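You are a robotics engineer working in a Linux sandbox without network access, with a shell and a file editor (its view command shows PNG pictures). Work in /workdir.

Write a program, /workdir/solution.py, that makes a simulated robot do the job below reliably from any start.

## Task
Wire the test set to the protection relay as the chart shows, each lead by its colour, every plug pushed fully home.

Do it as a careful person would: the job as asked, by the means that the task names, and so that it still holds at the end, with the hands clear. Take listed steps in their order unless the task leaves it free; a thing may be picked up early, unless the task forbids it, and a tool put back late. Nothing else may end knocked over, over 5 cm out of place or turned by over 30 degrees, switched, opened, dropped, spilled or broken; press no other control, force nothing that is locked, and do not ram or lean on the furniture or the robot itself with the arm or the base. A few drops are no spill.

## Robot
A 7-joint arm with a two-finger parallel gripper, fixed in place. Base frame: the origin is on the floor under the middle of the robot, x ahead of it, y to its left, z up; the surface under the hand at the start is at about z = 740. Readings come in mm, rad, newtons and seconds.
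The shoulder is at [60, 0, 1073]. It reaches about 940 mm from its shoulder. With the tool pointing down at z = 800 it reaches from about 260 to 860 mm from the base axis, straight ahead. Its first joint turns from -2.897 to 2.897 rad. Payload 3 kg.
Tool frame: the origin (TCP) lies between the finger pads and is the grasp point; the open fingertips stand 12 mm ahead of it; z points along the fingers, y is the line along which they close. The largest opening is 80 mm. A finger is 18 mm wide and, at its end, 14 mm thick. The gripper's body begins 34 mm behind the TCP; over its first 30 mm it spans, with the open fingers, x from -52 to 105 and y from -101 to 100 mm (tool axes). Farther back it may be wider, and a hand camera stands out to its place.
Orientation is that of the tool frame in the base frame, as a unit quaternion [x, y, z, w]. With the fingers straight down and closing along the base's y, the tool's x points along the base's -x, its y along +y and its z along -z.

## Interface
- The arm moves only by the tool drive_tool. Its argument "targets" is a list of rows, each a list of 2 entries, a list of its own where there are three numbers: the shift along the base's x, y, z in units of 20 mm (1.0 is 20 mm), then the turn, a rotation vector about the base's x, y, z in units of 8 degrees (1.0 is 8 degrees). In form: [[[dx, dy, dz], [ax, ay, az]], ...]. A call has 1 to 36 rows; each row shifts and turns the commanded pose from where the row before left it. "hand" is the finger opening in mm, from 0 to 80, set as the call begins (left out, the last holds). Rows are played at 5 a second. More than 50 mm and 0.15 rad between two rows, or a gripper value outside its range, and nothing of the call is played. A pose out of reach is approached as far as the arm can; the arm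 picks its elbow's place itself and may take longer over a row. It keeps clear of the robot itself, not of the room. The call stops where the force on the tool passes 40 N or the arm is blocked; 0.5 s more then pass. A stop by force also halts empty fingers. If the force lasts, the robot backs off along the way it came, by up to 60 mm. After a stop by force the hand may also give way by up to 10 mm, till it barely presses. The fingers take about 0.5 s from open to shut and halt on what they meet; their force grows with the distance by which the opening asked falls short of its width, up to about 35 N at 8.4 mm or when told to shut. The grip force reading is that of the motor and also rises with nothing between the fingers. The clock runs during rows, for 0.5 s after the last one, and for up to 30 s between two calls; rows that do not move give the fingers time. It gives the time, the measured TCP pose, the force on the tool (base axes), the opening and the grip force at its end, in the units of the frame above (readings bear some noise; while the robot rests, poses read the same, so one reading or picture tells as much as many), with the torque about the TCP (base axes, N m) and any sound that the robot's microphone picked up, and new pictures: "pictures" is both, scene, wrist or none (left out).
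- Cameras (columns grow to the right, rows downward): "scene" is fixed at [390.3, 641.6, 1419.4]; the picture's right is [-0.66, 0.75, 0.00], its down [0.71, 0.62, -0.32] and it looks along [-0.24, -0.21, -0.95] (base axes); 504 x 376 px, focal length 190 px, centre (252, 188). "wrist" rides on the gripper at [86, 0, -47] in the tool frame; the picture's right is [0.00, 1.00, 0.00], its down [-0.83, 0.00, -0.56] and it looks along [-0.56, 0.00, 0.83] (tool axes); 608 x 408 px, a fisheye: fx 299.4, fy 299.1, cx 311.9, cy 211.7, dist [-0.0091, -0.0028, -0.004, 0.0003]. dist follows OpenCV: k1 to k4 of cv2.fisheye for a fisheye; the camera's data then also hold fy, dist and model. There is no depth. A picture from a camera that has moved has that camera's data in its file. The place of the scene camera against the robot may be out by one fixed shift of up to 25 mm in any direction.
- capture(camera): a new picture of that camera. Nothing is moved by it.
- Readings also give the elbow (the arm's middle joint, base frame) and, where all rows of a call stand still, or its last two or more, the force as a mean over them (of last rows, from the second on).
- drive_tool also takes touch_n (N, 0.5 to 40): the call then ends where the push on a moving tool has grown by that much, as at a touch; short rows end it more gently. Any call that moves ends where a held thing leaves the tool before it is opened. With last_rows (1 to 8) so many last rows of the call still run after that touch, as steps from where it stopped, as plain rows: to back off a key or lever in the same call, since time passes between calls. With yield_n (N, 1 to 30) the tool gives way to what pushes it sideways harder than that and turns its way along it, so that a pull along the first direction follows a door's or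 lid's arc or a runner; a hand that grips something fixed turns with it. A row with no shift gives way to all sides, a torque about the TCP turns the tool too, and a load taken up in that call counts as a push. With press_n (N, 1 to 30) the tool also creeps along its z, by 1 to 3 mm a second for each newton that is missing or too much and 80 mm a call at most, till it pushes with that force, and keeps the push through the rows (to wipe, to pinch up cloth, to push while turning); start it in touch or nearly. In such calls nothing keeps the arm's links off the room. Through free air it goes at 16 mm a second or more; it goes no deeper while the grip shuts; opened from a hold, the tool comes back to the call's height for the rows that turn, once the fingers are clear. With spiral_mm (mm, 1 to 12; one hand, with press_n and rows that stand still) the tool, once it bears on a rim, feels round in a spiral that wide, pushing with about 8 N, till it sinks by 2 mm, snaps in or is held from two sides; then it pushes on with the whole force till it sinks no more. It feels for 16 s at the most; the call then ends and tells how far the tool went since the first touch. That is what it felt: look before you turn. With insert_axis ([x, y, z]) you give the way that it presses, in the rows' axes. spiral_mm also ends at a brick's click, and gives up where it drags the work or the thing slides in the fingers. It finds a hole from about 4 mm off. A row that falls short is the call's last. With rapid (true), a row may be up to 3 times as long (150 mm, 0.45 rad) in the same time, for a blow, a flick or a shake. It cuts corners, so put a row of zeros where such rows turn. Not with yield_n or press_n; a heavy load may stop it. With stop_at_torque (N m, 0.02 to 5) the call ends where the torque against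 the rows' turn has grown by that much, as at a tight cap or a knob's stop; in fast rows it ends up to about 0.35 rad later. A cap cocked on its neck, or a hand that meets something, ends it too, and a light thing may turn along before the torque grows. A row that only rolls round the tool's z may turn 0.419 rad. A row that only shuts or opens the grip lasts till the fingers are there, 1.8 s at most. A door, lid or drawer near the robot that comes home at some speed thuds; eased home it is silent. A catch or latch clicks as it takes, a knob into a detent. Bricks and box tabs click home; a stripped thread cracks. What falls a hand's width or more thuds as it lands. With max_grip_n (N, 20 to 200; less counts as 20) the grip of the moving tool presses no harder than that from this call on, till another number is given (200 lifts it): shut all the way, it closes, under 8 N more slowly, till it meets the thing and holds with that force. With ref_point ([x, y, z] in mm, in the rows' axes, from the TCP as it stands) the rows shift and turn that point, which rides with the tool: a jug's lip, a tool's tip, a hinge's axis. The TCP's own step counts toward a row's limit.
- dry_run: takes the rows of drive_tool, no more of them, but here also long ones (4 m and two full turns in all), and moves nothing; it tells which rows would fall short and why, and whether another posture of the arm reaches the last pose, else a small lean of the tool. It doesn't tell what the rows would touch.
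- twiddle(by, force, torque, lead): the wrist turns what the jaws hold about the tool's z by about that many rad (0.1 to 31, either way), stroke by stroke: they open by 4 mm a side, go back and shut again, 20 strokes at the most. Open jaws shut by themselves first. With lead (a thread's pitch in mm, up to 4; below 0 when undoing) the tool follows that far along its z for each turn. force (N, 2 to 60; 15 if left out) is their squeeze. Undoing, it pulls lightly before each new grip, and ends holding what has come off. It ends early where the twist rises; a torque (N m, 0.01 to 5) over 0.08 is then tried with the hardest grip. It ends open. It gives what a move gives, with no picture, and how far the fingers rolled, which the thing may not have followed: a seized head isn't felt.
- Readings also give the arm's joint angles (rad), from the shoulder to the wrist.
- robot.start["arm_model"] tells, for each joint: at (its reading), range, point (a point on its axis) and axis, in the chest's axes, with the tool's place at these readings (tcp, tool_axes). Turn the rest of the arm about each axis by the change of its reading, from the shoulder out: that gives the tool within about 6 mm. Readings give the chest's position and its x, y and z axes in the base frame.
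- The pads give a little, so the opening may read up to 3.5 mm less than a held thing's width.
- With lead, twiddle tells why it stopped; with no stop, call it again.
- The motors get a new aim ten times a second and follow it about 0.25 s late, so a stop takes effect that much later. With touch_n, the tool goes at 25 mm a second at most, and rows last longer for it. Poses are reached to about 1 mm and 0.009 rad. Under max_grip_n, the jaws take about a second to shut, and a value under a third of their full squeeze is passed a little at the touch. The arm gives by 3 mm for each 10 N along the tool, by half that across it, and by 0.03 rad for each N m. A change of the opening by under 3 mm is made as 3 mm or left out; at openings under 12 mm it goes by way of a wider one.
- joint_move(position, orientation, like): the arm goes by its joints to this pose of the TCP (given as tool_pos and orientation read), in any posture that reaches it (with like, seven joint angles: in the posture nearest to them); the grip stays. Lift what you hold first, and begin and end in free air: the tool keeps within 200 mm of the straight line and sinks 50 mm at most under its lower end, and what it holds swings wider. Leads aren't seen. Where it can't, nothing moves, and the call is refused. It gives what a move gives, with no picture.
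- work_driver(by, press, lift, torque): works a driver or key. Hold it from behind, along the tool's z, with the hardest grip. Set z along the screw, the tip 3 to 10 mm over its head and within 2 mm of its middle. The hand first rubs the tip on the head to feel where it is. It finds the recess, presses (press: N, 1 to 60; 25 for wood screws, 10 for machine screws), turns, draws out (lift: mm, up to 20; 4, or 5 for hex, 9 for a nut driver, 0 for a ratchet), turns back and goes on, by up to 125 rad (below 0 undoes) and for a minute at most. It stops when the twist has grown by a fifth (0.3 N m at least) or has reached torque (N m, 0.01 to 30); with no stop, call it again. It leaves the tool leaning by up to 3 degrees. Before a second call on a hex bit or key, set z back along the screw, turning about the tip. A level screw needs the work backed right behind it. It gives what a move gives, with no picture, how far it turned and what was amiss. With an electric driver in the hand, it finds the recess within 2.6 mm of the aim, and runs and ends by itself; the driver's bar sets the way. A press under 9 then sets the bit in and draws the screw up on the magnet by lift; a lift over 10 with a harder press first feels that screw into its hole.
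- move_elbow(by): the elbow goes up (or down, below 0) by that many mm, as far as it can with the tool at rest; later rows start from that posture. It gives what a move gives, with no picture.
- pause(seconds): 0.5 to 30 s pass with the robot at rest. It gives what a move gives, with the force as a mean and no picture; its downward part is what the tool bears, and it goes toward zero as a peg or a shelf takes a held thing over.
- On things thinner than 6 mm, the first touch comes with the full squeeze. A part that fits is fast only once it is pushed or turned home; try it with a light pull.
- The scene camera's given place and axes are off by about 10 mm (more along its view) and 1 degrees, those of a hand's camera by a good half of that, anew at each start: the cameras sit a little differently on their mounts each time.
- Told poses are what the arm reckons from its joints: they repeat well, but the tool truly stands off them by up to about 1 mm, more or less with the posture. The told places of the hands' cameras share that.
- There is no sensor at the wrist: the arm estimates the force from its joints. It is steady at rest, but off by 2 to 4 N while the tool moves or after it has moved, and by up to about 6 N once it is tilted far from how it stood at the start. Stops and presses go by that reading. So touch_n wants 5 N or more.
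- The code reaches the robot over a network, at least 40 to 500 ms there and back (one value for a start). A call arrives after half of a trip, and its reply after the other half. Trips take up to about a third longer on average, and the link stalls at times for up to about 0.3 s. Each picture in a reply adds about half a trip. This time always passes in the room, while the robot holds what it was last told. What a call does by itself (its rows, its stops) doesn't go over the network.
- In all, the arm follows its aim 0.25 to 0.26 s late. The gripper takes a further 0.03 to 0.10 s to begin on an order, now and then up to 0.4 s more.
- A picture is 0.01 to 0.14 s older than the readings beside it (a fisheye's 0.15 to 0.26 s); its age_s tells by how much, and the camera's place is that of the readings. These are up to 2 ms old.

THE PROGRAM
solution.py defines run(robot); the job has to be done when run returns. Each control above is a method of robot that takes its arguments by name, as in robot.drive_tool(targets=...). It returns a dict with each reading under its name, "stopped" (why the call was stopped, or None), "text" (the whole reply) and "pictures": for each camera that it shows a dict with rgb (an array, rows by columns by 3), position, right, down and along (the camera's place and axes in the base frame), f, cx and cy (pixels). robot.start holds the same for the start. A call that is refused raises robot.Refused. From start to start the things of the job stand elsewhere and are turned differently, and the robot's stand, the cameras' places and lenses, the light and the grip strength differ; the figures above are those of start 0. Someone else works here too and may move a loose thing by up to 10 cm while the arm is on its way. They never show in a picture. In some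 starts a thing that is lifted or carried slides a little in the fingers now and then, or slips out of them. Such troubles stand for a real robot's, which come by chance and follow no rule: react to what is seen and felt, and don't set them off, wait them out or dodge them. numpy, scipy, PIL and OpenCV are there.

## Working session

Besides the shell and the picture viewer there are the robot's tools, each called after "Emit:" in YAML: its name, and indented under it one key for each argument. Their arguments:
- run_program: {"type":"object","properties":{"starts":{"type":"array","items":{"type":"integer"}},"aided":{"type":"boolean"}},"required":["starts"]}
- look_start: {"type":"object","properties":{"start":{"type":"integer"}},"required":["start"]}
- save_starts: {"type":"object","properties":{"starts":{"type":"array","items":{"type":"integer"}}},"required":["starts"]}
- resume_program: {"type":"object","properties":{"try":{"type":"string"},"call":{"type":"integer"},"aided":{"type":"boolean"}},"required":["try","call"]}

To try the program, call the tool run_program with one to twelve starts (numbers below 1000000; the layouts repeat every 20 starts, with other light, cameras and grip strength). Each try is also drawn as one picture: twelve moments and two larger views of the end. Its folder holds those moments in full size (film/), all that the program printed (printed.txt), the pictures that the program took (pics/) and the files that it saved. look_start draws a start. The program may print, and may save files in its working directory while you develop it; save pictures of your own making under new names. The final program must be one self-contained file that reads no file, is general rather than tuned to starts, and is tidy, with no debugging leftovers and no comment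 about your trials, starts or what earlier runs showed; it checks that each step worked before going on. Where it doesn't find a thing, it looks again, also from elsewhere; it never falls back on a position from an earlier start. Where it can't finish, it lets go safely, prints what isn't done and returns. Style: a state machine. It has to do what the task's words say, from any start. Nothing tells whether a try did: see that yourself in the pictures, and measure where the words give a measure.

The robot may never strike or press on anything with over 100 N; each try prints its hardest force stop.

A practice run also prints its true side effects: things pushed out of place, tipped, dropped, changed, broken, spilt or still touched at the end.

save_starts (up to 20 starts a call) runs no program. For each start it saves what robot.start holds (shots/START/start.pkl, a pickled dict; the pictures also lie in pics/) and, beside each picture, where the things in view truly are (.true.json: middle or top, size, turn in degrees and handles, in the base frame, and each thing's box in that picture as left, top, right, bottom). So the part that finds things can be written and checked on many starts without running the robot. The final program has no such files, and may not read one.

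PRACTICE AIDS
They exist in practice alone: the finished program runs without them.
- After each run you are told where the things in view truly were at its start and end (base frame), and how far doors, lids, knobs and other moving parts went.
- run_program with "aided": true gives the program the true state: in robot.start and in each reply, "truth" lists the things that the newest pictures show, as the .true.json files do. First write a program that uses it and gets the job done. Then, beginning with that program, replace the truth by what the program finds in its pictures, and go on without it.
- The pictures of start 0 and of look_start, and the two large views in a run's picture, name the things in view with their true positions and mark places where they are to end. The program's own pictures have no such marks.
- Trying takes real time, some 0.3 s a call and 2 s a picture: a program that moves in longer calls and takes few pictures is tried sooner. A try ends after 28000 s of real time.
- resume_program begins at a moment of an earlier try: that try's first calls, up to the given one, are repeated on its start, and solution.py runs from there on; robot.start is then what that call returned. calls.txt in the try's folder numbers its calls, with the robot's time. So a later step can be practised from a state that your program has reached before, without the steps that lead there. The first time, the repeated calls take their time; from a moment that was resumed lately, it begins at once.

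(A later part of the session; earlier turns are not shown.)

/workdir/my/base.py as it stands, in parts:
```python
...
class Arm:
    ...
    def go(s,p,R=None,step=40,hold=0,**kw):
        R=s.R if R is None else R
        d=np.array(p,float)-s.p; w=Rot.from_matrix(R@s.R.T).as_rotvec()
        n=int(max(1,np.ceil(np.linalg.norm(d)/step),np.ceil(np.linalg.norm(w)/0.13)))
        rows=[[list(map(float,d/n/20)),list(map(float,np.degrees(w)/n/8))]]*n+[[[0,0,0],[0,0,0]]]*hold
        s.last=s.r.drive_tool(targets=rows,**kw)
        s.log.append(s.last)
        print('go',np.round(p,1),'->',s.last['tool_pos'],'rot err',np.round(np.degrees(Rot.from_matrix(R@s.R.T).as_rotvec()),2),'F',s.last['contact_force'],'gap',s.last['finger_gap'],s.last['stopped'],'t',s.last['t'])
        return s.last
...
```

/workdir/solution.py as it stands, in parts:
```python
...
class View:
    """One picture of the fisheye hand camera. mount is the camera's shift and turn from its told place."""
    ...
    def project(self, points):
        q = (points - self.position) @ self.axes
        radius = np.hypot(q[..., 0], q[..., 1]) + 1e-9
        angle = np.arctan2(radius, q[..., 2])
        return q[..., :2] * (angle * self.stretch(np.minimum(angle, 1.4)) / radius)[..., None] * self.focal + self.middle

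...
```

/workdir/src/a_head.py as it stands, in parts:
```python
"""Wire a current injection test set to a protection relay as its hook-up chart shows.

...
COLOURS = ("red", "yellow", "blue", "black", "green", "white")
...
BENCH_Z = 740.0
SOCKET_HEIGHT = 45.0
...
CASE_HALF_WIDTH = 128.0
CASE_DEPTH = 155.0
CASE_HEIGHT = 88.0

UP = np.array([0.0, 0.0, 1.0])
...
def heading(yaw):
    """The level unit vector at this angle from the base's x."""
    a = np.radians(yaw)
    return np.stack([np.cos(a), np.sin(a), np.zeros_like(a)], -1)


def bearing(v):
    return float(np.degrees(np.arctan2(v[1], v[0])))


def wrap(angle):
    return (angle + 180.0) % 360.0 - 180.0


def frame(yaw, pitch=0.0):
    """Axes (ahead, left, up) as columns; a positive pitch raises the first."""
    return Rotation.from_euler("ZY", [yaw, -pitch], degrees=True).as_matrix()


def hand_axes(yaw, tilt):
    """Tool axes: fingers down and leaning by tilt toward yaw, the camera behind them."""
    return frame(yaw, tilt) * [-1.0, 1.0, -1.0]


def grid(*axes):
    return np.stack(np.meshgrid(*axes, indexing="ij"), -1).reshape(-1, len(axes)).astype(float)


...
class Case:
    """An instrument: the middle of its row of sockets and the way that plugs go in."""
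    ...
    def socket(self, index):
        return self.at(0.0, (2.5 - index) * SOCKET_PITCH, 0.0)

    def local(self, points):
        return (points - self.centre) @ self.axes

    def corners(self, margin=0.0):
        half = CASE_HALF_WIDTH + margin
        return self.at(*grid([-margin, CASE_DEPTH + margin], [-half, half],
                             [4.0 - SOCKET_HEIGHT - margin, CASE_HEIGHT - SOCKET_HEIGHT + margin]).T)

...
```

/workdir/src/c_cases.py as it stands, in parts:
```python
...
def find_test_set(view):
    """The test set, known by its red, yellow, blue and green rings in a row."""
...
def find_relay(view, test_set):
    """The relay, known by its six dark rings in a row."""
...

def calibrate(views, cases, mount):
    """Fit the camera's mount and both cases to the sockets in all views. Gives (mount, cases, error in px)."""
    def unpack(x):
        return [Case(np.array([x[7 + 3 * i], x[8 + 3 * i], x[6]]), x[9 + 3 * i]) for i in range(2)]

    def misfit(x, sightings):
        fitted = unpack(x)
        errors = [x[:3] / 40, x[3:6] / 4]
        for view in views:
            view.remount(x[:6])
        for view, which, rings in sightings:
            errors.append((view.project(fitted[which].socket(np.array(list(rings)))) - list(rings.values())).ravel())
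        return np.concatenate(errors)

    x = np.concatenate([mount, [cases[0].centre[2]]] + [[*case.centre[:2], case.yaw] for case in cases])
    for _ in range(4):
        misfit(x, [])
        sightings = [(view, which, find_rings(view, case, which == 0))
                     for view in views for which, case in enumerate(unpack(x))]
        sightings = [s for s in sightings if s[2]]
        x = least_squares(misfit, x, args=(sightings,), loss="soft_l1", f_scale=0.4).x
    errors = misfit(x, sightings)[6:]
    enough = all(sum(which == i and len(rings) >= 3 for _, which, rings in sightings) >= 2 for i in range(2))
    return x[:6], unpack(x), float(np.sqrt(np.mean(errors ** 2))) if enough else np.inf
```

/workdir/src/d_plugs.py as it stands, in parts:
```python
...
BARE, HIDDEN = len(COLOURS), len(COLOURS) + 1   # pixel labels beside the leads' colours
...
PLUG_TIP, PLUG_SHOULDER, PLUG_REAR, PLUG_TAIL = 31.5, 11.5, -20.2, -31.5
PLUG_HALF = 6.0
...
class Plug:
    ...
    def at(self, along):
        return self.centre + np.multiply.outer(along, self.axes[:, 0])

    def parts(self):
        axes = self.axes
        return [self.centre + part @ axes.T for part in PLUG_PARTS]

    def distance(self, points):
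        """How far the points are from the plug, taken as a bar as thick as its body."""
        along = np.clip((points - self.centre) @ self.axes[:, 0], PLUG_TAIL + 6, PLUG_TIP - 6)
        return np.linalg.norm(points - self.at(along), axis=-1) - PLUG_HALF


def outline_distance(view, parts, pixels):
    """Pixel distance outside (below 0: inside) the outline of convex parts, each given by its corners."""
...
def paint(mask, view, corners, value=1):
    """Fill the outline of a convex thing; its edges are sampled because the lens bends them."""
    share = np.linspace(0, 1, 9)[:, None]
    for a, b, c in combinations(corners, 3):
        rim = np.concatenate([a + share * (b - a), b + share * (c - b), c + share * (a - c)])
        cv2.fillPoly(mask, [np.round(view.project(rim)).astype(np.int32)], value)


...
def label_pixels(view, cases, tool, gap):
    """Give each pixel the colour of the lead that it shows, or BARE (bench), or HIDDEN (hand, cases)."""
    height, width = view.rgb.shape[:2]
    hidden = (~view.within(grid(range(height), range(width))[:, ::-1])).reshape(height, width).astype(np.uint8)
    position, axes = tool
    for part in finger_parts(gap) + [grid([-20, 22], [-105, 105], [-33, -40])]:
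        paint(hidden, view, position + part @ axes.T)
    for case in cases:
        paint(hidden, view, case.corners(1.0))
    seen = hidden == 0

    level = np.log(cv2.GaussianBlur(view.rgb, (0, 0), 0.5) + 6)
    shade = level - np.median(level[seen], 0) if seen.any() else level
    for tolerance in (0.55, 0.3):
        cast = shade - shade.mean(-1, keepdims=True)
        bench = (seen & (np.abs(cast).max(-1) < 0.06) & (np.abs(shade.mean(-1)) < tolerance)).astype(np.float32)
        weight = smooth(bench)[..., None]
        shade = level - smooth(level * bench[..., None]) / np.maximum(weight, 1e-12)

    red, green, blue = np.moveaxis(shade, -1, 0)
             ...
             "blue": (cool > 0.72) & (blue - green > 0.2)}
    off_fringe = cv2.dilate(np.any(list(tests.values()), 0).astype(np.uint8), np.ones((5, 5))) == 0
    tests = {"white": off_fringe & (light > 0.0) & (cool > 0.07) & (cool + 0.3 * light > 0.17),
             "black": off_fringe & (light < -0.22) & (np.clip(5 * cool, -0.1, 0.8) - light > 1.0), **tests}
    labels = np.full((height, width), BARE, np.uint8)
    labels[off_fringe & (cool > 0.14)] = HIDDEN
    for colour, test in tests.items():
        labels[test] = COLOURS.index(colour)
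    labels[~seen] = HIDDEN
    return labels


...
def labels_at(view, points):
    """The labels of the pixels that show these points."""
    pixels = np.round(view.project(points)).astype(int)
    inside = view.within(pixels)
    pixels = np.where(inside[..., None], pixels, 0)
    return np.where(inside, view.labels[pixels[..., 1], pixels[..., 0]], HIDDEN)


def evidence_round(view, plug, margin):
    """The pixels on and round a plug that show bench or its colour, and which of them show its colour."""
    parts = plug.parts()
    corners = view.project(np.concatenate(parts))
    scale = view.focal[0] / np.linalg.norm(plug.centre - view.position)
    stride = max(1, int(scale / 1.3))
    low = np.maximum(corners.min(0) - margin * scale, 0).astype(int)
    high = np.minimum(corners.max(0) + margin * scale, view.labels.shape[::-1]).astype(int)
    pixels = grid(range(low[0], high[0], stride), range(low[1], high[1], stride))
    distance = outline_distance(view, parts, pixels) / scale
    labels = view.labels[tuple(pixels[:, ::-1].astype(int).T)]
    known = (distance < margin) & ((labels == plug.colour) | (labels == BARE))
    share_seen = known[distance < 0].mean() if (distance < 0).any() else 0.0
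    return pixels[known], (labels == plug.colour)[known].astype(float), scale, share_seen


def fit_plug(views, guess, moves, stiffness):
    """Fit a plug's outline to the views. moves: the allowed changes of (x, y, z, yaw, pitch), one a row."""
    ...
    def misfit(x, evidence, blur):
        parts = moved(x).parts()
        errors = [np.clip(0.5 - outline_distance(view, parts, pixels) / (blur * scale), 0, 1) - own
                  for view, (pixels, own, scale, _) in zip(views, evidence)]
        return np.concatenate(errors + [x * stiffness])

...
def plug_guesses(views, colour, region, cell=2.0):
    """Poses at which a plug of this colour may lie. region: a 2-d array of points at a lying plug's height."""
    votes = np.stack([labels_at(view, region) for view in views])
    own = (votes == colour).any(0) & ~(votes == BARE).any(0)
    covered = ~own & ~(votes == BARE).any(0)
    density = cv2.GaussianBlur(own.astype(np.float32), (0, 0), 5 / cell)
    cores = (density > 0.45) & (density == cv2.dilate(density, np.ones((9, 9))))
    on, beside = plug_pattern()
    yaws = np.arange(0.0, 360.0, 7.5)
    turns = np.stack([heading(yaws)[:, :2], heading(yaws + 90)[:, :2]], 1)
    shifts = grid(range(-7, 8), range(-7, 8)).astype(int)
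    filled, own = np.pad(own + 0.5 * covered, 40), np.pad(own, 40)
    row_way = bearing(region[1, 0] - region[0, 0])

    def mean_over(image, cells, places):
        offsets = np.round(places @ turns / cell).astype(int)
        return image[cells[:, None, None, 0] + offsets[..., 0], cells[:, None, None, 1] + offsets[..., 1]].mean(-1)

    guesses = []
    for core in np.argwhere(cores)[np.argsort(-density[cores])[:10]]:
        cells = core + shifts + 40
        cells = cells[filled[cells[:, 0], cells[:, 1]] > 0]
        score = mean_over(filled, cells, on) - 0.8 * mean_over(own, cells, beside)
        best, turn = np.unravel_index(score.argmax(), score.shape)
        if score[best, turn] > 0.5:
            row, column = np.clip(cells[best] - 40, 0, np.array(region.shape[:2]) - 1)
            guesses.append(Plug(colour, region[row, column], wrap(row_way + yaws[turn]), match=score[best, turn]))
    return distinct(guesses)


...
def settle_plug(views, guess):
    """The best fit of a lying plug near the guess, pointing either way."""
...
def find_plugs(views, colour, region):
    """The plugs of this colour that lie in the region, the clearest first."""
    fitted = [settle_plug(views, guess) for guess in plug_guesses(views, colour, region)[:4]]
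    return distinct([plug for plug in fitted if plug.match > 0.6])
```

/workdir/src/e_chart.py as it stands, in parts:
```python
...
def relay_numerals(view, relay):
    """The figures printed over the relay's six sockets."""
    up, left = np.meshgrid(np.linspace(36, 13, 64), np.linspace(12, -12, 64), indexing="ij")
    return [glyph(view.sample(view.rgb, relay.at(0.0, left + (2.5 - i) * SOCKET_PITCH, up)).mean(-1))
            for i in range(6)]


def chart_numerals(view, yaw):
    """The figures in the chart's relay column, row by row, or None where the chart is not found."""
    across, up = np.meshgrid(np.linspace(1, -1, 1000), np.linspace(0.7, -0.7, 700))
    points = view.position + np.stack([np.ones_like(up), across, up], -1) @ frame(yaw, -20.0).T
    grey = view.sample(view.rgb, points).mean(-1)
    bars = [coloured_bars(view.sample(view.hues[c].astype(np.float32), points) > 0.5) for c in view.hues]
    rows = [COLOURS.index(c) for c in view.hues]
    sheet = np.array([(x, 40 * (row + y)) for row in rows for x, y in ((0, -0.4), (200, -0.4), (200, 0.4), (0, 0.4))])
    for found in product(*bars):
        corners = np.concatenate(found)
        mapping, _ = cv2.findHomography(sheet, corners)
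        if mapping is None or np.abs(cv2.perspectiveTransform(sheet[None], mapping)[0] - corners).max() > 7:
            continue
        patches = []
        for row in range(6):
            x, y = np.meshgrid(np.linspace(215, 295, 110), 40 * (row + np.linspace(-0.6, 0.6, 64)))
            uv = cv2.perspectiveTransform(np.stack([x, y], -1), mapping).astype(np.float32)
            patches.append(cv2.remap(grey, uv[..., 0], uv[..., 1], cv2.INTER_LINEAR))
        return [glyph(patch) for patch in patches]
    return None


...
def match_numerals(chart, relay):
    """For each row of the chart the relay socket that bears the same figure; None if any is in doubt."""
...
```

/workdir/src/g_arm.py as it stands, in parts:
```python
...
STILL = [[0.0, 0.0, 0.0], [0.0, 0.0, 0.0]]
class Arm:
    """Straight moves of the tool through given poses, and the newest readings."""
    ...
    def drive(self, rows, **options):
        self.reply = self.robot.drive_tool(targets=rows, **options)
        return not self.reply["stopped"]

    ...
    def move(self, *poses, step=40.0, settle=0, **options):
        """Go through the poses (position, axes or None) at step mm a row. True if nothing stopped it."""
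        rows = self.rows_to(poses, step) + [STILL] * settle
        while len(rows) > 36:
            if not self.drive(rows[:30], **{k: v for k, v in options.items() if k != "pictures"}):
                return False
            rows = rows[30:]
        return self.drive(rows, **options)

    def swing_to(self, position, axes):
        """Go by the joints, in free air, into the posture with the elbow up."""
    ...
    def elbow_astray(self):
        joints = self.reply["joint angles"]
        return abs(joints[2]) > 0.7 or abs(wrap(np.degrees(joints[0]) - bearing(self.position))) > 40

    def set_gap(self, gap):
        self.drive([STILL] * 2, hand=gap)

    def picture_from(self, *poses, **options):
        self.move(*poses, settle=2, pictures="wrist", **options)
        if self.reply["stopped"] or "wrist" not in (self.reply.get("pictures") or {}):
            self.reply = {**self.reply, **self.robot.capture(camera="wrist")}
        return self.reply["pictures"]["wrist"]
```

View /workdir/my/t.png

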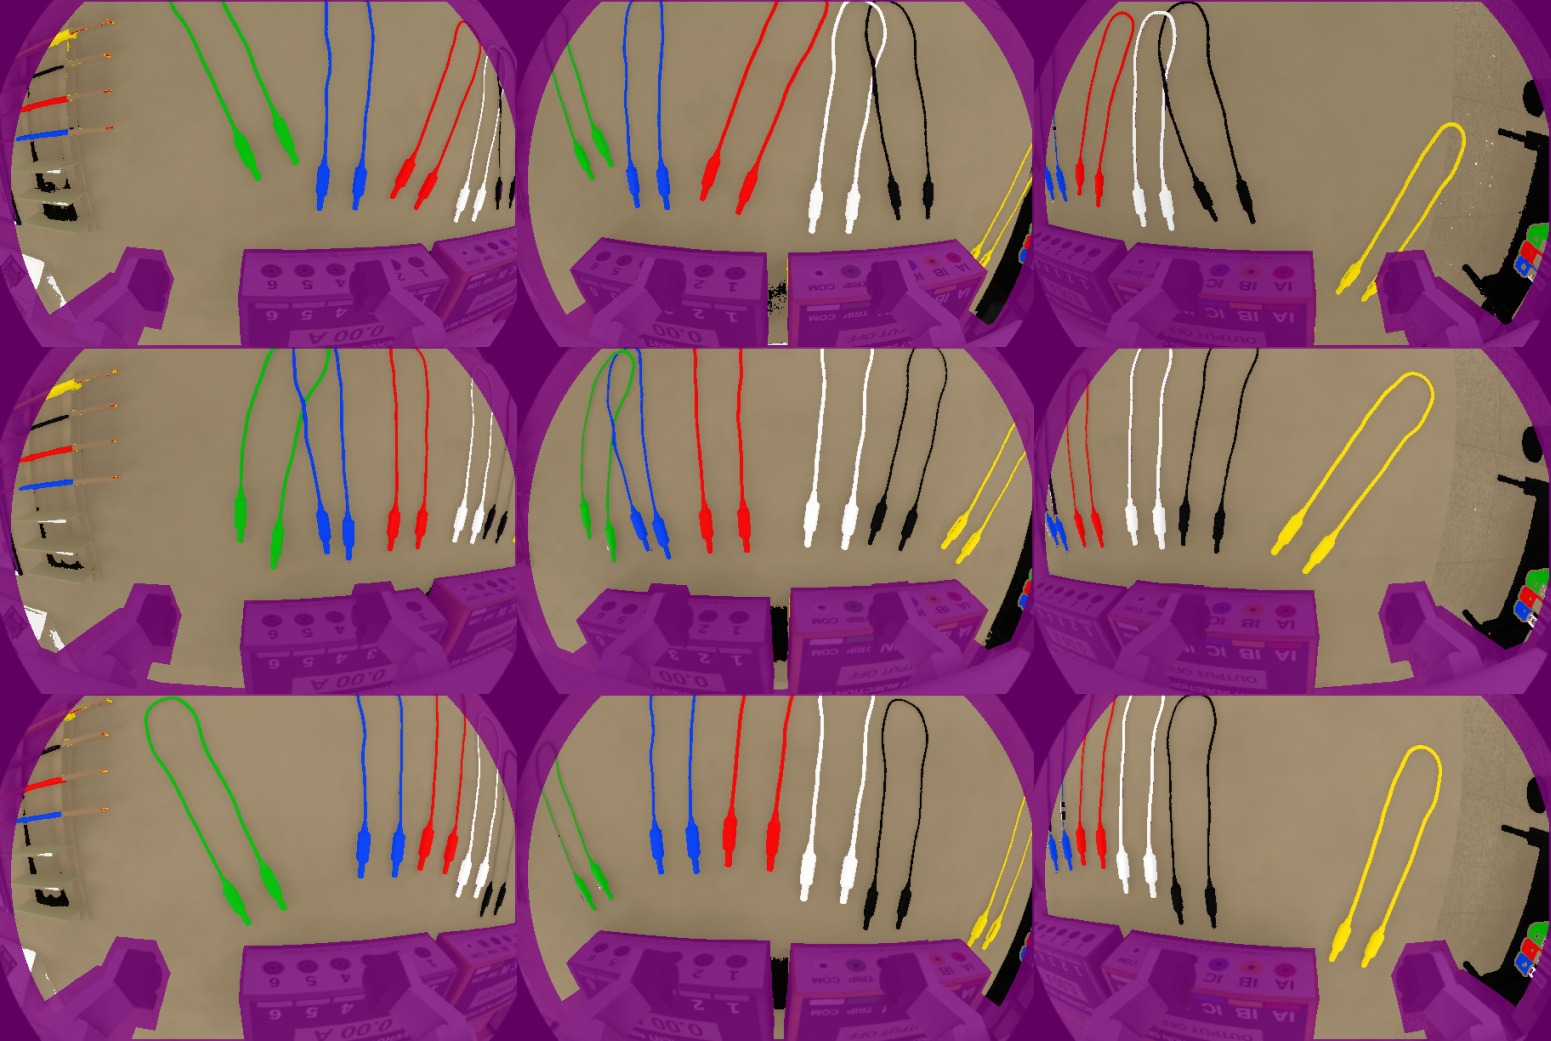

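```bash
cd /workdir/src; python3 - <<'E'
s=open('d_plugs.py').read()
s=s.replace('''    votes = np.stack([labels_at(view, region) for view in views])
    own = (votes == colour).any(0) & ~(votes == BARE).any(0)
    covered = ~own & ~(votes == BARE).any(0)
    density = cv2.GaussianBlur(own.astype(np.float32), (0, 0), 5 / cell)
    cores = (density > 0.45) & (density == cv2.dilate(density, np.ones((9, 9))))
''','''    votes = steep_labels(views, region)
    bare = (votes == BARE).any(0)
    own = (votes == colour).any(0) & ~bare
    covered = ~own & ~bare
    density = cv2.GaussianBlur(own.astype(np.float32), (0, 0), 5 / cell)
    amid_bench = cv2.GaussianBlur(bare.astype(np.float32), (0, 0), 14 / cell) > 0.25
    cores = amid_bench & (density > 0.4) & (density == cv2.dilate(density, np.ones((9, 9))))
''')
s=s.replace('''def evidence_round(''','''def steep_labels(views, points):
    """labels_at for each view; HIDDEN where a view meets the points too flatly to tell."""
    votes = []
    for view in views:
        way = view.position - points
        votes.append(np.where(way[..., 2] > 0.6 * np.linalg.norm(way, axis=-1), labels_at(view, points), HIDDEN))
    return np.stack(votes)


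def evidence_round(''')
s=s.replace('''    labels[~seen] = HIDDEN
''','''    labels[~seen] = HIDDEN
''').replace('''        paint(hidden, view, case.corners(1.0))
''','''        paint(hidden, view, case.corners(1.0))
    paint(hidden, view, np.array([case.at(ahead, 0.0, 4.0 - SOCKET_HEIGHT)
                                  for case in cases for ahead in (8.0, CASE_DEPTH)]))
''')
open('d_plugs.py','w').write(s)
s=open('e_chart.py').read()
s=s.replace("np.linspace(215, 295, 110)","np.linspace(215, 285, 130)")
open('e_chart.py','w').write(s)
s=open('a_head.py').read()
s=s.replace("CASE_DEPTH = 155.0","CASE_DEPTH = 150.0").replace("CASE_HEIGHT = 88.0","CASE_HEIGHT = 90.0")
open('a_head.py','w').write(s)
s=open('c_cases.py').read()
s=s.replace('''def calibrate(views, cases, mount):
    """Fit the camera's mount and both cases to the sockets in all views. Gives (mount, cases, error in px)."""''','''def calibrate(views, cases, mount, bench=None):
    """Fit the camera's mount and both cases to the sockets in all views, and to the bench's height if that is known.

    Gives (mount, cases, error in px).
    """''').replace("errors = [x[:3] / 40, x[3:6] / 4]","errors = [x[:3] / 40, x[3:6] / 4, np.full(4, 0.0 if bench is None else 3 * (x[6] - SOCKET_HEIGHT - bench))]").replace("misfit(x, sightings)[6:]","misfit(x, sightings)[10:]")
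open('c_cases.py','w').write(s)
s=open('g_arm.py').read()
s=s.replace('''"""Go through the poses (position, axes or None) at step mm a row. True if nothing stopped it."""''','''"""Go through the poses (position, axes or None) at step mm a row. True if the tool got there."""''')
s=s.replace("        return self.drive(rows, **options)\n","        return self.drive(rows, **options) and np.linalg.norm(self.position - poses[-1][0]) < 4\n")
open('g_arm.py','w').write(s)
E
cat > f_grasp.py <<'E'

# ---------------------------------------------------------------- choosing a grip

CAMERA_PLACE = np.array([86.3, 0.0, -47.3])     # in the tool's frame
TILT = 12.0             # the usual lean: lifts the hand's front over the cases, keeps the camera off the bench
YAW_LIMIT = 95.0        # how far the hand may turn from facing the cases
HOME_DEPTH = 13.5       # from the panel to the middle of a plug that is fully home
HAND_BODY = np.concatenate([
    grid([-24, 0, 24], np.linspace(-101, 101, 21), [-34]),
    grid([-30, 30], np.linspace(-101, 101, 11), [-60, -90]),
    grid([-52], [-30, 0, 30], [-55, -90]),
    grid([72, 96], [-18, 0, 18], [-40]), grid([106], [-18, 0, 18], [-54, -75])])


def fingertip_drop(tilt):
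    """How far the fingers' lowest edge lies under the TCP."""
    return 12 * np.cos(np.radians(tilt)) + 9 * abs(np.sin(np.radians(tilt)))


def finger_points(gap):
    """Points on the outside of both fingers, in the tool's frame."""
    one = np.concatenate([grid([-9, 0, 9], [0, 7, 14], [12, 0]), grid([-10, 10], [12, 26], [-16]),
                          grid([-11, 11], [20, 38], [-30])]) + [0, gap / 2, 0]
    return np.concatenate([one, one * [1, -1, 1]])


def seated_plug(colour, case, index):
    return Plug(colour, case.socket(index) - HOME_DEPTH * heading(case.yaw), case.yaw)


@dataclass
class Grip:
    plug: Plug
    along: float            # where on the plug, from its middle
    yaw: float
    tilt: float
    gap: float
    position: np.ndarray    # of the TCP
    cost: float
    direct: bool            # fit to put the plug in with; otherwise it only serves to move it
    pull_back: float = 0.0  # how far to draw the plug out from under cords before lifting it

    @property
    def axes(self):
        return hand_axes(self.yaw, self.tilt)


class Clutter:
    """What lies on the bench and sticks out of the cases, as far as the hand has to mind it."""

    def __init__(self, views, loose, seated, cases, bench):
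        self.views, self.loose, self.seated, self.cases, self.bench = views, loose, seated, cases, bench
        self.facing = cases[0].yaw + wrap(cases[1].yaw - cases[0].yaw) / 2

    def cord_heights(self, places, without=None):
        """For places on the bench, the lowest height at which a lead may be over each; inf if there is none."""
        heights = np.array([2.0, 6.0, 10.0, 14.0, 19.0, 24.0, 30.0, 36.0, 42.0])
        points = places[:, None] * [1, 1, 0] + np.outer(self.bench + heights, UP)
        votes = steep_labels(self.views, points)
        if without is not None:
            for view, vote in zip(self.views, votes):
                mine = vote == without.colour
                margin = 2.0 * view.focal[0] / np.linalg.norm(view.position - without.centre)
                mine[mine] = outline_distance(view, without.parts(), view.project(points[mine])) < margin
                vote[mine] = HIDDEN
        taken = (votes < BARE).any(0) & ~(votes == BARE).any(0)
        return np.where(taken, heights, np.inf).min(1)

    def clearance(self, position, axes, gap, without=None):
        """How far the hand, coming straight down to this pose, stays from the cases and from plugs."""
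        points = position + np.concatenate([HAND_BODY, finger_points(gap)]) @ axes.T
        room = min(case.distance(points).min() for case in self.cases) - 2.0
        for plug in self.seated + self.loose:
            if np.linalg.norm(plug.centre - position) < 170 and not same_plug(plug, without):
                raised = points.copy()
                raised[:, 2] = np.maximum(points[:, 2], plug.centre[2])
                room = min(room, plug.distance(raised).min())
        return room

    def grips(self, plug):
        """The ways to take hold of a lying plug, the best first."""
        places = plug.centre + grid(np.arange(-62.0, 47.0, 2.0), np.arange(-37.0, 38.0, 2.0), [0]) @ frame(plug.yaw).T
        heights = self.cord_heights(places, plug)
        cords, heights = places[np.isfinite(heights)], heights[np.isfinite(heights)]
        on_plug = (cords - plug.centre) @ frame(plug.yaw)
        across_plug = on_plug[(np.abs(on_plug[:, 1]) < 5) & (on_plug[:, 0] < PLUG_TIP + 3), 0]
        found = []
        for along, backward, skew, tilt in product((-10, -13, -7, -4, -1, 4, -18, -26, -34, 21), (False, True),
                                                   (0, -8, 8, -16, 16, -25, 25), (TILT, 20.0)):
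            yaw = wrap(plug.yaw + skew + 180 * backward)
            if abs(wrap(yaw - self.facing)) > YAW_LIMIT or wrap(yaw - bearing(plug.centre)) < -110:
                continue
            direct = -13 <= along <= -1 and not backward
            width = 2 * PLUG_HALF if -29 < along < 20 else 8.0
            gap = width / np.cos(np.radians(skew)) + 20 * np.tan(np.radians(abs(skew))) + 8
            axes = hand_axes(yaw, tilt)
            centre = plug.at(float(along))
            z = max(self.bench, centre[2] - PLUG_HALF - 3) + fingertip_drop(tilt) + 0.8
            position = centre + axes[:, 2] * (z - centre[2]) / axes[2, 2]
            room = self.clearance(position, axes, gap, plug)
            if room < 0.5:
                continue
            x, y = np.abs((cords - centre) @ frame(yaw))[:, :2].T
            between = (x < 10.5) & (y < gap / 2 + 0.5)
            under = (x < 10.5) & (y < gap / 2 + 14) & ~between
            cost = (0.5 * between.sum() + np.where(heights[under] > 8, 0.10, 0.04).sum() + max(0.0, 4 - room)
                    + 0.08 * abs(skew) + 0.1 * (tilt - TILT)
                    + (0.15 * abs(along + 9) if direct else 9 + 2 * (width < 10) + 0.05 * abs(along + 4)))
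            ahead = across_plug[across_plug > along]
            pull_back = PLUG_TIP + 8 - ahead.min() if len(ahead) > 2 and not backward else 0.0
            found.append(Grip(plug, along, yaw, tilt, gap, position, cost + 0.03 * pull_back, direct, pull_back))
        return sorted(found, key=lambda grip: grip.cost)

    def free_place(self, near, yaw, without=None, tether=None):
        """A spot in front of the cases where a plug can lie clear of others. tether: where its cord is fixed."""
        middle = Case((self.cases[0].centre + self.cases[1].centre) / 2, self.facing)
        spots = middle.at(*grid(np.arange(-230.0, -99.0, 13.0), np.arange(-350.0, 351.0, 14.0), [0]).T)
        spots[:, 2] = self.bench + PLUG_HALF
        cost = 0.03 * np.linalg.norm(spots - near, axis=1)
        if tether is not None:
            cost += 0.3 * np.maximum(np.linalg.norm(spots - tether, axis=1) - 300, 0)
        footprint = grid(np.arange(-27.0, 34.0, 3.0), np.arange(-24.0, 25.0, 3.0), [0]) @ frame(yaw).T
        nearest = np.argsort(cost)[:150]
        for i in nearest:
            cost[i] += 0.15 * np.isfinite(self.cord_heights(spots[i] + footprint, without)).sum()
            cost[i] += 50 * (self.clearance(spots[i] + 9 * UP, hand_axes(yaw, TILT), 26.0, without) < 4)
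            cost[i] += sum(30 * (plug.distance(spots[i] + footprint).min() < 0)
                           for plug in self.loose if not same_plug(plug, without))
        return spots[nearest[cost[nearest].argmin()]]


def same_plug(one, other):
    return other is not None and one.colour == other.colour and np.linalg.norm(one.centre - other.centre) < 11

E
cat > h_job.py <<'E'

# ---------------------------------------------------------------- the job

TEST_SET, RELAY = 0, 1
CASE_NAMES = ("test set", "relay")
MAX_STATES = 700
MAX_FAULTS = 7          # for one lead
CARRY_HEIGHT = 88.0     # of a carried plug over the bench: above the seated ones
PUSH = 30.0             # N


def note(*words):
    pass


class Wiring:
    """The state machine. Each state is a method that does one step, checks it and returns the next state."""

    def __init__(self, robot):
        self.arm = Arm(robot)
        self.mount = np.zeros(6)
        self.bench = BENCH_Z
        self.cases = None
        self.socket_views = []
        self.sockets = {}           # (colour, case) -> socket index
        self.seated = set()         # (colour, case)
        self.faults = [0] * len(COLOURS)
        self.views = []
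        self.loose = []
        self.grip = None
        self.goal = None            # (colour, case) of the plug in work
        self.held = None            # the held plug's middle and axis in the tool's frame
        self.problem = None

    def run(self):
        state = self.search
        for _ in range(MAX_STATES):
            note(state.__name__)
            state = state()
            if state is None:
                return
        self.problem = "it took too many steps"
        self.finish()

    # ------------------------------------------------------------ looking

    @property
    def middle(self):
        """The frame between the two rows of sockets."""
        one, other = self.cases
        return Case((one.centre + other.centre) / 2, one.yaw + wrap(other.yaw - one.yaw) / 2)

    def look(self, camera, yaw, tilt, **options):
        """A picture with the camera at this place, which is well above the cases."""
        axes = hand_axes(yaw, tilt)
        position = camera - axes @ CAMERA_PLACE
        self.rise()
        if self.arm.elbow_astray() and min(position[2], self.arm.position[2]) > self.bench + 185:
            self.arm.swing_to(position, axes)
        return View(self.arm.picture_from((position, axes), **options), self.mount)

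    def look_down(self, spot, height, tilt=-15.0):
        view = self.look(spot * [1, 1, 0] + (self.bench + height) * UP, self.middle.yaw, tilt)
        view.labels = label_pixels(view, self.cases, (self.arm.position, self.arm.axes), self.arm.gap)
        return view

    def rise(self, height=112.0):
        """Take the fingers straight up until they are above the cases."""
        missing = self.bench + height - self.arm.position[2]
        if missing > 5:
            self.arm.move((self.arm.position + missing * UP, None), step=30.0)

    def region(self, centre, ahead, left):
        """A grid of points at the height of a lying plug, round a centre."""
        ahead, left = np.meshgrid(np.arange(*ahead, 2.0), np.arange(*left, 2.0), indexing="ij")
        return Case(centre, self.middle.yaw).at(ahead, left, self.bench + PLUG_HALF - centre[2])

    def clutter(self):
        seated = [self.plug_at_home(end) for end in self.seated]
        return Clutter(self.views, self.loose, seated, self.cases, self.bench)

    def plug_at_home(self, end):
        return seated_plug(end[0], self.cases[end[1]], self.sockets[end])

    def open_ends(self, colour):
        return [(colour, which) for which in (TEST_SET, RELAY) if (colour, which) not in self.seated]

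    def fault(self, colour, what):
        self.faults[colour] += 1
        print(f"{COLOURS[colour]} lead: {what}")

    # ------------------------------------------------------------ getting to know the bench

    def search(self):
        """Find both instruments, from the start's picture or by looking round."""
        test_set = find_test_set(View(self.arm.reply["pictures"]["wrist"], self.mount))
        start = bearing(self.arm.position)
        for reach, yaw in product((360.0, 460.0), sorted(range(-80, 81, 40), key=lambda y: abs(y - start))):
            if test_set is None:
                test_set = find_test_set(self.look(reach * heading(yaw) + (self.bench + 290) * UP, yaw, 15.0, hand=80))
            if test_set is not None:
                for left in (-140.0, -280.0, 140.0):
                    view = self.look(test_set.at(-220.0, left, 200.0), test_set.yaw, 12.0, hand=80)
                    test_set = find_test_set(view) or test_set
                    relay = find_relay(view, test_set)
                    if relay is not None:
                        self.cases = [test_set, relay]
                        return self.calibrate
                test_set = None
        self.problem = "the test set and the relay were not found"
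        return self.finish

    def calibrate(self):
        """See the sockets with the hand turned in several ways; that gives their places and the camera's."""
        for back in (-140.0, -160.0):
            for which, left, turn, tilt in ((0, -70, 30, 28), (0, 70, -30, 5), (1, 0, 0, 30), (1, 70, -30, 10), (1, -70, 30, 0)):
                case = self.cases[which]
                self.socket_views.append(self.look(case.at(back, left, 105.0 if tilt > 20 else 135.0), case.yaw + turn, tilt))
            mount, cases, error = calibrate(self.socket_views, self.cases, self.mount)
            note(mount.round(2), error)
            if error < 0.8:
                self.mount, self.cases = mount, cases
                self.bench = cases[0].centre[2] - SOCKET_HEIGHT
                return self.read_chart
        self.problem = "the sockets could not be measured"
        return self.finish

    def read_chart(self):
        """The chart names a relay terminal for each colour; on the test set a lead goes to the ring of its colour."""
        middle, relay = self.middle, self.cases[RELAY]
        numerals = relay_numerals(self.socket_views[2], relay)
        for ahead, left in ((-50, 0), (-90, 0), (-50, -80), (-50, 80), (-130, 0)):
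            view = self.look(middle.at(ahead, left, 220.0), middle.yaw, 45.0)
            terminals = match_numerals(chart_numerals(view, middle.yaw), numerals)
            if terminals is not None:
                for colour, terminal in enumerate(terminals):
                    self.sockets[colour, TEST_SET], self.sockets[colour, RELAY] = colour, terminal
                print("chart:", ", ".join(f"{name} to {t + 1}" for name, t in zip(COLOURS, terminals)))
                return self.touch_bench
            numerals = relay_numerals(self.look(relay.at(-150.0 + ahead / 5, left / 4, 105.0), relay.yaw, 30.0), relay)
        self.problem = "the chart could not be read"
        return self.finish

    def touch_bench(self):
        """Feel the bench at a bare spot: that fixes all heights better than the pictures can."""
        middle = self.middle
        self.views = [self.look_down(middle.at(-190.0, left, 0.0), 270.0) for left in (-130.0, 130.0)]
        spots = self.region(middle.centre, (-220, -90), (-340, 340))
        bare = (steep_labels(self.views, spots - 4 * UP) == BARE).any(0)
        room = cv2.distanceTransform(np.pad(bare, 1).astype(np.uint8), cv2.DIST_L2, 3)[1:-1, 1:-1]
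        spot = spots[np.unravel_index(room.argmax(), room.shape)] * [1, 1, 0] + (self.bench + fingertip_drop(TILT)) * UP
        axes = hand_axes(middle.yaw, TILT)
        self.arm.move((spot + 100 * UP, axes), (spot + 12 * UP, axes), hand=0)
        self.arm.move((spot - 6 * UP, axes), step=2.0, touch_n=6)
        felt = self.arm.position[2] - fingertip_drop(TILT)
        note(f"bench seen {self.bench:.1f} felt {felt:.1f}", self.arm.reply["contact_force"])
        if self.arm.reply["stopped"] and abs(felt - self.bench) < 4:
            self.bench = felt
            self.mount, self.cases, _ = calibrate(self.socket_views, self.cases, self.mount, felt)
        self.rise()
        return self.survey

    # ------------------------------------------------------------ one plug after another

    def survey(self):
        """Look over the bench and choose the next plug."""
        wanted = [c for c in range(len(COLOURS)) if self.open_ends(c) and self.faults[c] < MAX_FAULTS]
        if not wanted:
            return self.inspect
        middle = self.middle
        side = 1 if middle.local(self.arm.position)[1] > 0 else -1
        self.views = []
        for places in ([(-180, 260 * side), (-190, 0), (-180, -260 * side)],
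                       [(-300, -200 * side), (-300, 130 * side), (-100, 360 * side), (-90, 130 * side),
                        (-90, -130 * side), (-100, -360 * side)]):
            self.views += [self.look_down(middle.at(ahead, left, 0.0), 270.0) for ahead, left in places]
            region = self.region(middle.centre, (-400, 150), (-520, 520))
            self.loose = [plug for colour in wanted
                          for plug in find_plugs(self.views, colour, region)[:len(self.open_ends(colour))]]
            choices = self.choices()
            if choices:
                _, self.grip, self.goal = min(choices, key=lambda choice: choice[0])
                return self.look_closely
        for colour in wanted:
            self.fault(colour, "no plug of it was found that can be taken")
        return self.inspect

    def choices(self):
        """(cost, grip, end) for each loose plug. Leads in the middle go first, since the others will lie across them."""
        clutter, middle, choices = self.clutter(), self.middle, []
        for plug in self.loose:
            grips = clutter.grips(plug)
            note(COLOURS[plug.colour], middle.local(plug.centre).round().tolist(), round(wrap(plug.yaw - middle.yaw)),
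                 f"match {plug.match:.2f}", grips and f"cost {grips[0].cost:.1f}")
            if not grips:
                continue
            ends = self.open_ends(plug.colour)
            pair = [p for p in self.loose if p.colour == plug.colour]
            for end in ends:
                home = self.plug_at_home(end).centre
                cost = grips[0].cost + 3 * self.faults[plug.colour]
                if len(ends) == 2:
                    toward = (home - middle.centre) @ middle.axes[:, 1]
                    crossed = any((plug.centre - p.centre) @ middle.axes[:, 1] * toward < 0 for p in pair)
                    cost += 4 + 0.015 * np.linalg.norm(home - plug.centre) + 3 * crossed
                    cost += 0.012 * abs(np.mean([middle.local(p.centre)[1] for p in pair]))
                choices.append((cost, grips[0], end))
        return choices

    def look_closely(self):
        """From straight above: measure the chosen plug and what lies round it."""
        seen = self.grip.plug
        view = self.look_down(seen.at(-6.0), 190.0)
        near = find_plugs([view], seen.colour, self.region(seen.centre, (-50, 50), (-50, 50)))
        near = [plug for plug in near if np.linalg.norm(plug.centre - seen.centre) < 14]
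        if not near:
            self.fault(seen.colour, "its plug is not where it was seen")
            return self.survey
        self.views.append(view)
        plug = settle_plug(self.views, near[0])
        self.loose = [plug if other is seen else other for other in self.loose]
        grips = self.clutter().grips(plug)
        if not grips:
            self.fault(seen.colour, "there is no room for the hand at its plug")
            return self.survey
        self.grip = grips[0]
        g = self.grip
        note(COLOURS[plug.colour], self.goal, plug.centre.round(1), f"yaw {plug.yaw:.0f} pitch {plug.pitch:.0f} match {plug.match:.2f}",
             f"along {g.along} skew {wrap(g.yaw - plug.yaw):.0f} tilt {g.tilt} cost {g.cost:.1f} pull {g.pull_back:.0f}")
        return self.grasp

    def grasp(self):
        """Come down round the plug, shut, and check the width of what is held."""
        arm, grip = self.arm, self.grip
        plug, axes = grip.plug, grip.axes
        if arm.move((grip.position + 100 * UP, axes), (grip.position + 55 * UP, axes), hand=grip.gap):
            arm.move((grip.position + 15 * UP, axes), step=5.0, touch_n=8)
        if not arm.reply["stopped"]:
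            arm.move((grip.position, axes), step=4.0, touch_n=6)
        miss = arm.position - grip.position
        if miss[2] > 5.5 or np.linalg.norm(miss[:2]) > 3:
            self.fault(plug.colour, "the hand met something on its way down")
            note(miss, arm.reply["text"])
            self.rise()
            return self.survey
        arm.set_gap(0)
        note("miss", miss.round(1), "gap", arm.gap)
        if not (10.3 if grip.direct else 1.5) < arm.gap < 12.8:
            self.fault(plug.colour, f"the fingers shut to {arm.gap:.0f} mm, not on the plug alone")
            return self.let_go
        lying = abs(plug.centre[2] - self.bench - PLUG_HALF) < 2.0 and abs(plug.pitch) < 4
        pinch = plug.at(float(grip.along))
        if lying:
            pinch[2] = self.bench + PLUG_HALF
        way = frame(grip.yaw + 180 * (abs(wrap(grip.yaw - plug.yaw)) > 90), 0.0 if lying else plug.pitch)[:, 0]
        self.held = ((pinch - grip.along * way - arm.position) @ arm.axes * [1, 0, 1], way @ arm.axes * [1, 0, 1])
        return self.carry if grip.direct else self.put_down

    def pose_for(self, centre, yaw, tilt):
        """The tool's pose that brings the held plug's middle to this place."""
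        axes = hand_axes(yaw, tilt)
        return centre - axes @ self.held[0], axes

    def level_tilt(self):
        """The lean at which the held plug lies level."""
        way = self.held[1]
        return float(np.degrees(np.arctan2(way[2], -way[0])))

    def lift_path(self, height):
        """Out from under cords, up, and away from the cases."""
        arm, grip, middle = self.arm, self.grip, self.middle
        position = arm.position + 2 * UP - grip.pull_back * heading(grip.yaw)
        path = [(position, None)]
        position = position * [1, 1, 0] + (self.bench + height + 9) * UP
        path.append((position, None))
        too_near = middle.local(position)[0] + 85
        if too_near > 0:
            path.append((position - too_near * middle.axes[:, 0], None))
        return path

    def carry(self):
        """Bring the plug over the seated ones and down in front of its socket."""
        arm, home = self.arm, self.plug_at_home(self.goal)
        tilt = np.clip(self.level_tilt(), 9.0, 24.0)
        above = home.at(-45.0) + (CARRY_HEIGHT - SOCKET_HEIGHT) * UP
        arrived = arm.move(*self.lift_path(CARRY_HEIGHT), step=15.0)
        arrived = arrived and arm.move(self.pose_for(above, home.yaw, tilt), step=20.0)
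        arrived = arrived and arm.move(self.pose_for(home.at(-28.0), home.yaw, tilt), step=10.0, settle=2, pictures="wrist")
        note("gap", arm.gap, arm.reply["contact_force"])
        if arm.gap < 9:
            self.fault(home.colour, "the plug slipped out of the fingers")
            return self.let_go
        if not arrived:
            self.fault(home.colour, "the plug could not be brought to its socket")
            return self.put_down
        return self.insert

    def insert(self):
        """Feel the plug into its socket and push it home."""
        arm, home = self.arm, self.plug_at_home(self.goal)
        tilt = np.clip(self.level_tilt(), 9.0, 24.0)
        goal, axes = self.pose_for(home.centre, home.yaw, tilt)
        arm.move((goal - 22 * heading(home.yaw), axes), step=4.0)
        arm.move((goal, axes), step=3.0, touch_n=6)
        first = (arm.position - goal) @ home.axes
        snapped = "snap" in arm.reply["text"]
        arm.drive([STILL] * 10, press_n=PUSH, spiral_mm=6, insert_axis=heading(home.yaw).tolist())
        snapped = snapped or "snap" in arm.reply["text"]
        off = (arm.position - goal) @ home.axes
        note("touch", first.round(1), "end", off.round(1), "snap", snapped, "gap", arm.gap, arm.reply["stopped"])
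        if snapped:
            self.seated.add(self.goal)
            return self.let_go
        self.fault(home.colour, "the plug did not go home")
        arm.move((arm.position - (off[0] + 30) * heading(home.yaw), None), step=5.0)
        self.grip.pull_back = 0.0
        return self.put_down

    def put_down(self):
        """Lay the held plug on a free spot, pointing toward the cases as far as the hand can turn."""
        arm, grip, facing = self.arm, self.grip, self.middle.yaw
        yaw = facing
        if self.held[1][0] > 0:
            yaw = facing + (YAW_LIMIT - 10) * np.sign(wrap(grip.yaw - facing) or 1.0)
        colour = grip.plug.colour
        tether = [self.plug_at_home(end).centre for end in self.seated if end[0] == colour]
        spot = self.clutter().free_place(arm.position, yaw, grip.plug, tether[0] if tether else None)
        note("to", self.middle.local(spot).round())
        position, axes = self.pose_for(spot, yaw, grip.tilt)
        position[2] = self.bench + fingertip_drop(grip.tilt) + 1.5
        height = max(60.0, arm.position[2] - self.bench + 25)
        arm.move(*self.lift_path(height), (position + height * UP, axes), (position + 18 * UP, axes), step=15.0)
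        arm.move((position, axes), step=4.0, touch_n=6)
        self.faults[colour] += 0.5
        return self.let_go

    def let_go(self):
        self.arm.set_gap(21)
        self.held = None
        self.rise()
        return self.survey

    # ------------------------------------------------------------ the end

    def inspect(self):
        """Look along both rows from above and measure how far each plug stands out."""
        for which, case in enumerate(self.cases):
            views = [self.look_down(case.at(-55.0, left, 0.0), 200.0) for left in (55.0, -55.0)]
            for end in sorted(self.seated):
                if end[1] == which:
                    home = self.plug_at_home(end)
                    fit = fit_plug(views, home, np.array([[*home.axes[:, 0], 0, 0], [*home.axes[:, 1], 0, 0]]), 0.05)
                    note(end, ((fit.centre - home.centre) @ home.axes).round(1), round(fit.match, 2))
        return self.finish

    def finish(self):
        """Leave the hand empty and clear of the work, and say what is not done."""
        if self.held is not None:
            self.put_down()
            self.let_go()
        self.rise(200.0)
        missing = [f"{name} lead at the {CASE_NAMES[which]}" for colour, name in enumerate(COLOURS)
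                   for which in (TEST_SET, RELAY) if (colour, which) not in self.seated]
        if missing:
            print("Not done:", "; ".join(missing) + (f" ({self.problem})" if self.problem else ""))
        else:
            print("All six leads are wired as the chart shows, every plug home.")
        return None


def run(robot):
    Wiring(robot).run()
E
cat > z_dev.py <<'E'

import pickle as _pk, time as _tm, builtins as _bi, os as _os
_LOG=open('notes.txt','w'); _J=[]; _N=[0]; _T0=_tm.time()
def note(*w):
    _LOG.write(f"[{_N[0]} {_J[0].arm.reply.get('t',0):.0f}s] "+' '.join(str(x) for x in w)+'\n'); _LOG.flush()
def print(*w):
    note('!!',*w); _bi.print(*w)
class _Rob:
    def __init__(s,r): s._r=r
    def __getattr__(s,k):
        f=getattr(s._r,k)
        if k in('start','Refused'): return f
        def g(**kw):
            r=f(**kw); _N[0]+=1
            if r.get('pictures'):
                j=_J[0]; _os.makedirs('rec',exist_ok=True)
                _pk.dump(dict(r=r,mount=j.mount,cases=j.cases and [(c.centre,c.yaw) for c in j.cases],bench=j.bench,held=j.held,goal=j.goal,seated=set(j.seated),state=_J[1]),open(f'rec/{_N[0]:04d}.pkl','wb'))
            if r.get('stopped') and 'touch_n' not in kw and 'press_n' not in kw: note('STOP',r['stopped'],r['contact_force'])
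            for l in r['text'].split('\n'):
                if l.startswith('heard') and 'snap' not in l or 'out of reach' in l: note('TXT',l)
            return r
        return g
_n0=note
def note(*w):
    if len(w)==1 and hasattr(Wiring,str(w[0])): _J[1]=w[0]
    _n0(*w)
def run(robot):
    j=Wiring(_Rob(robot)); _J[:]=[j,'']; j.run()
    _bi.print('wall',round(_tm.time()-_T0))
E
cat > ../my/build.sh <<'E'
cd /workdir/src; cat [a-h]_*.py z_dev.py > ../solution.py; python3 -m py_compile ../solution.py
E
sh ../my/build.sh; cd ../my; python3 t7.py | cut -c1-210 | head -8; df -h /workdir | tail -1
```

```text
0 2.0 red 0.94 -2,0,0,-0|red 0.93 -2,0,-0,-0|yel 0.87 -5,-1,1,-3|blu 0.94 -2,1,0,0|blu 0.93 -1,1,-0,0|bla 0.87 -2,1,-0,-0|bla 0.86 -2,0,-0,-0|gre 0.95 -1,0,0,0|gre 0.93 -1,1,0,0|whi 0.91 |whi 0.90 |
[0, 2, 4, 1, 5, 3] [[0.6100000143051147, 0.800000011920929, 0.8799999952316284, 0.800000011920929, 0.9100000262260437, 0.6299999952316284], [0.9800000190734863, 0.9900000095367432, 0.9900000095367432, 0.9900000
2 1.9 red 0.93 -2,1,-0,-0|red 0.93 -2,-0,-0,-0|yel 0.90 -2,1,-1,0|yel 0.88 -2,1,-1,0|blu 0.93 -2,-0,0,0|blu 0.91 -1,1,-0,1|bla 0.84 -1,1,-0,-0|bla 0.84 -1,0,-1,-0|gre 0.90 -1,-0,-1,-0|gre 0.88 -1,0,-1,-0|whi 0.
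[0, 2, 4, 1, 5, 3] [[0.6200000047683716, 0.7900000214576721, 0.9100000262260437, 0.7799999713897705, 0.8600000143051147, 0.6299999952316284], [0.9900000095367432, 0.9900000095367432, 0.9800000190734863, 0.95999
12 2.2 red 0.94 0,-1,1,-0|red 0.94 1,-1,0,0|yel 0.88 0,-2,0,-1|yel 0.84 -0,-1,0,0|blu 0.94 0,-1,1,0|blu 0.94 0,-2,0,0|bla 0.87 1,-0,1,0|bla 0.86 -0,-0,1,-0|gre 0.94 0,-2,-0,-0|gre 0.93 -0,-2,0,0|whi 0.90 |whi 0
[0, 2, 4, 1, 5, 3] [[0.6399999856948853, 0.7599999904632568, 0.8899999856948853, 0.7900000214576721, 0.8100000023841858, 0.6600000262260437], [0.9700000286102295, 0.9900000095367432, 0.9800000190734863, 0.97000
13 2.2 red 0.94 -2,-0,1,-0|red 0.92 -2,-0,1,-0|yel 0.89 -3,-0,0,0|yel 0.87 -1,-0,1,-0|blu 0.93 -1,-0,0,0|blu 0.92 -2,0,1,1|bla 0.82 -1,-1,0,0|bla 0.80 -1,-1,0,0|gre 0.88 -0,-1,-1,0|gre 0.87 |whi 0.86 |whi 0.86 
[0, 2, 4, 1, 5, 3] [[0.6399999856948853, 0.7699999809265137, 0.8500000238418579, 0.75, 0.8500000238418579, 0.6600000262260437], [0.9700000286102295, 0.9700000286102295, 0.9800000190734863, 0.9900000095367432, 0
/dev/vda        252G  1.7G   80G   3% /
```

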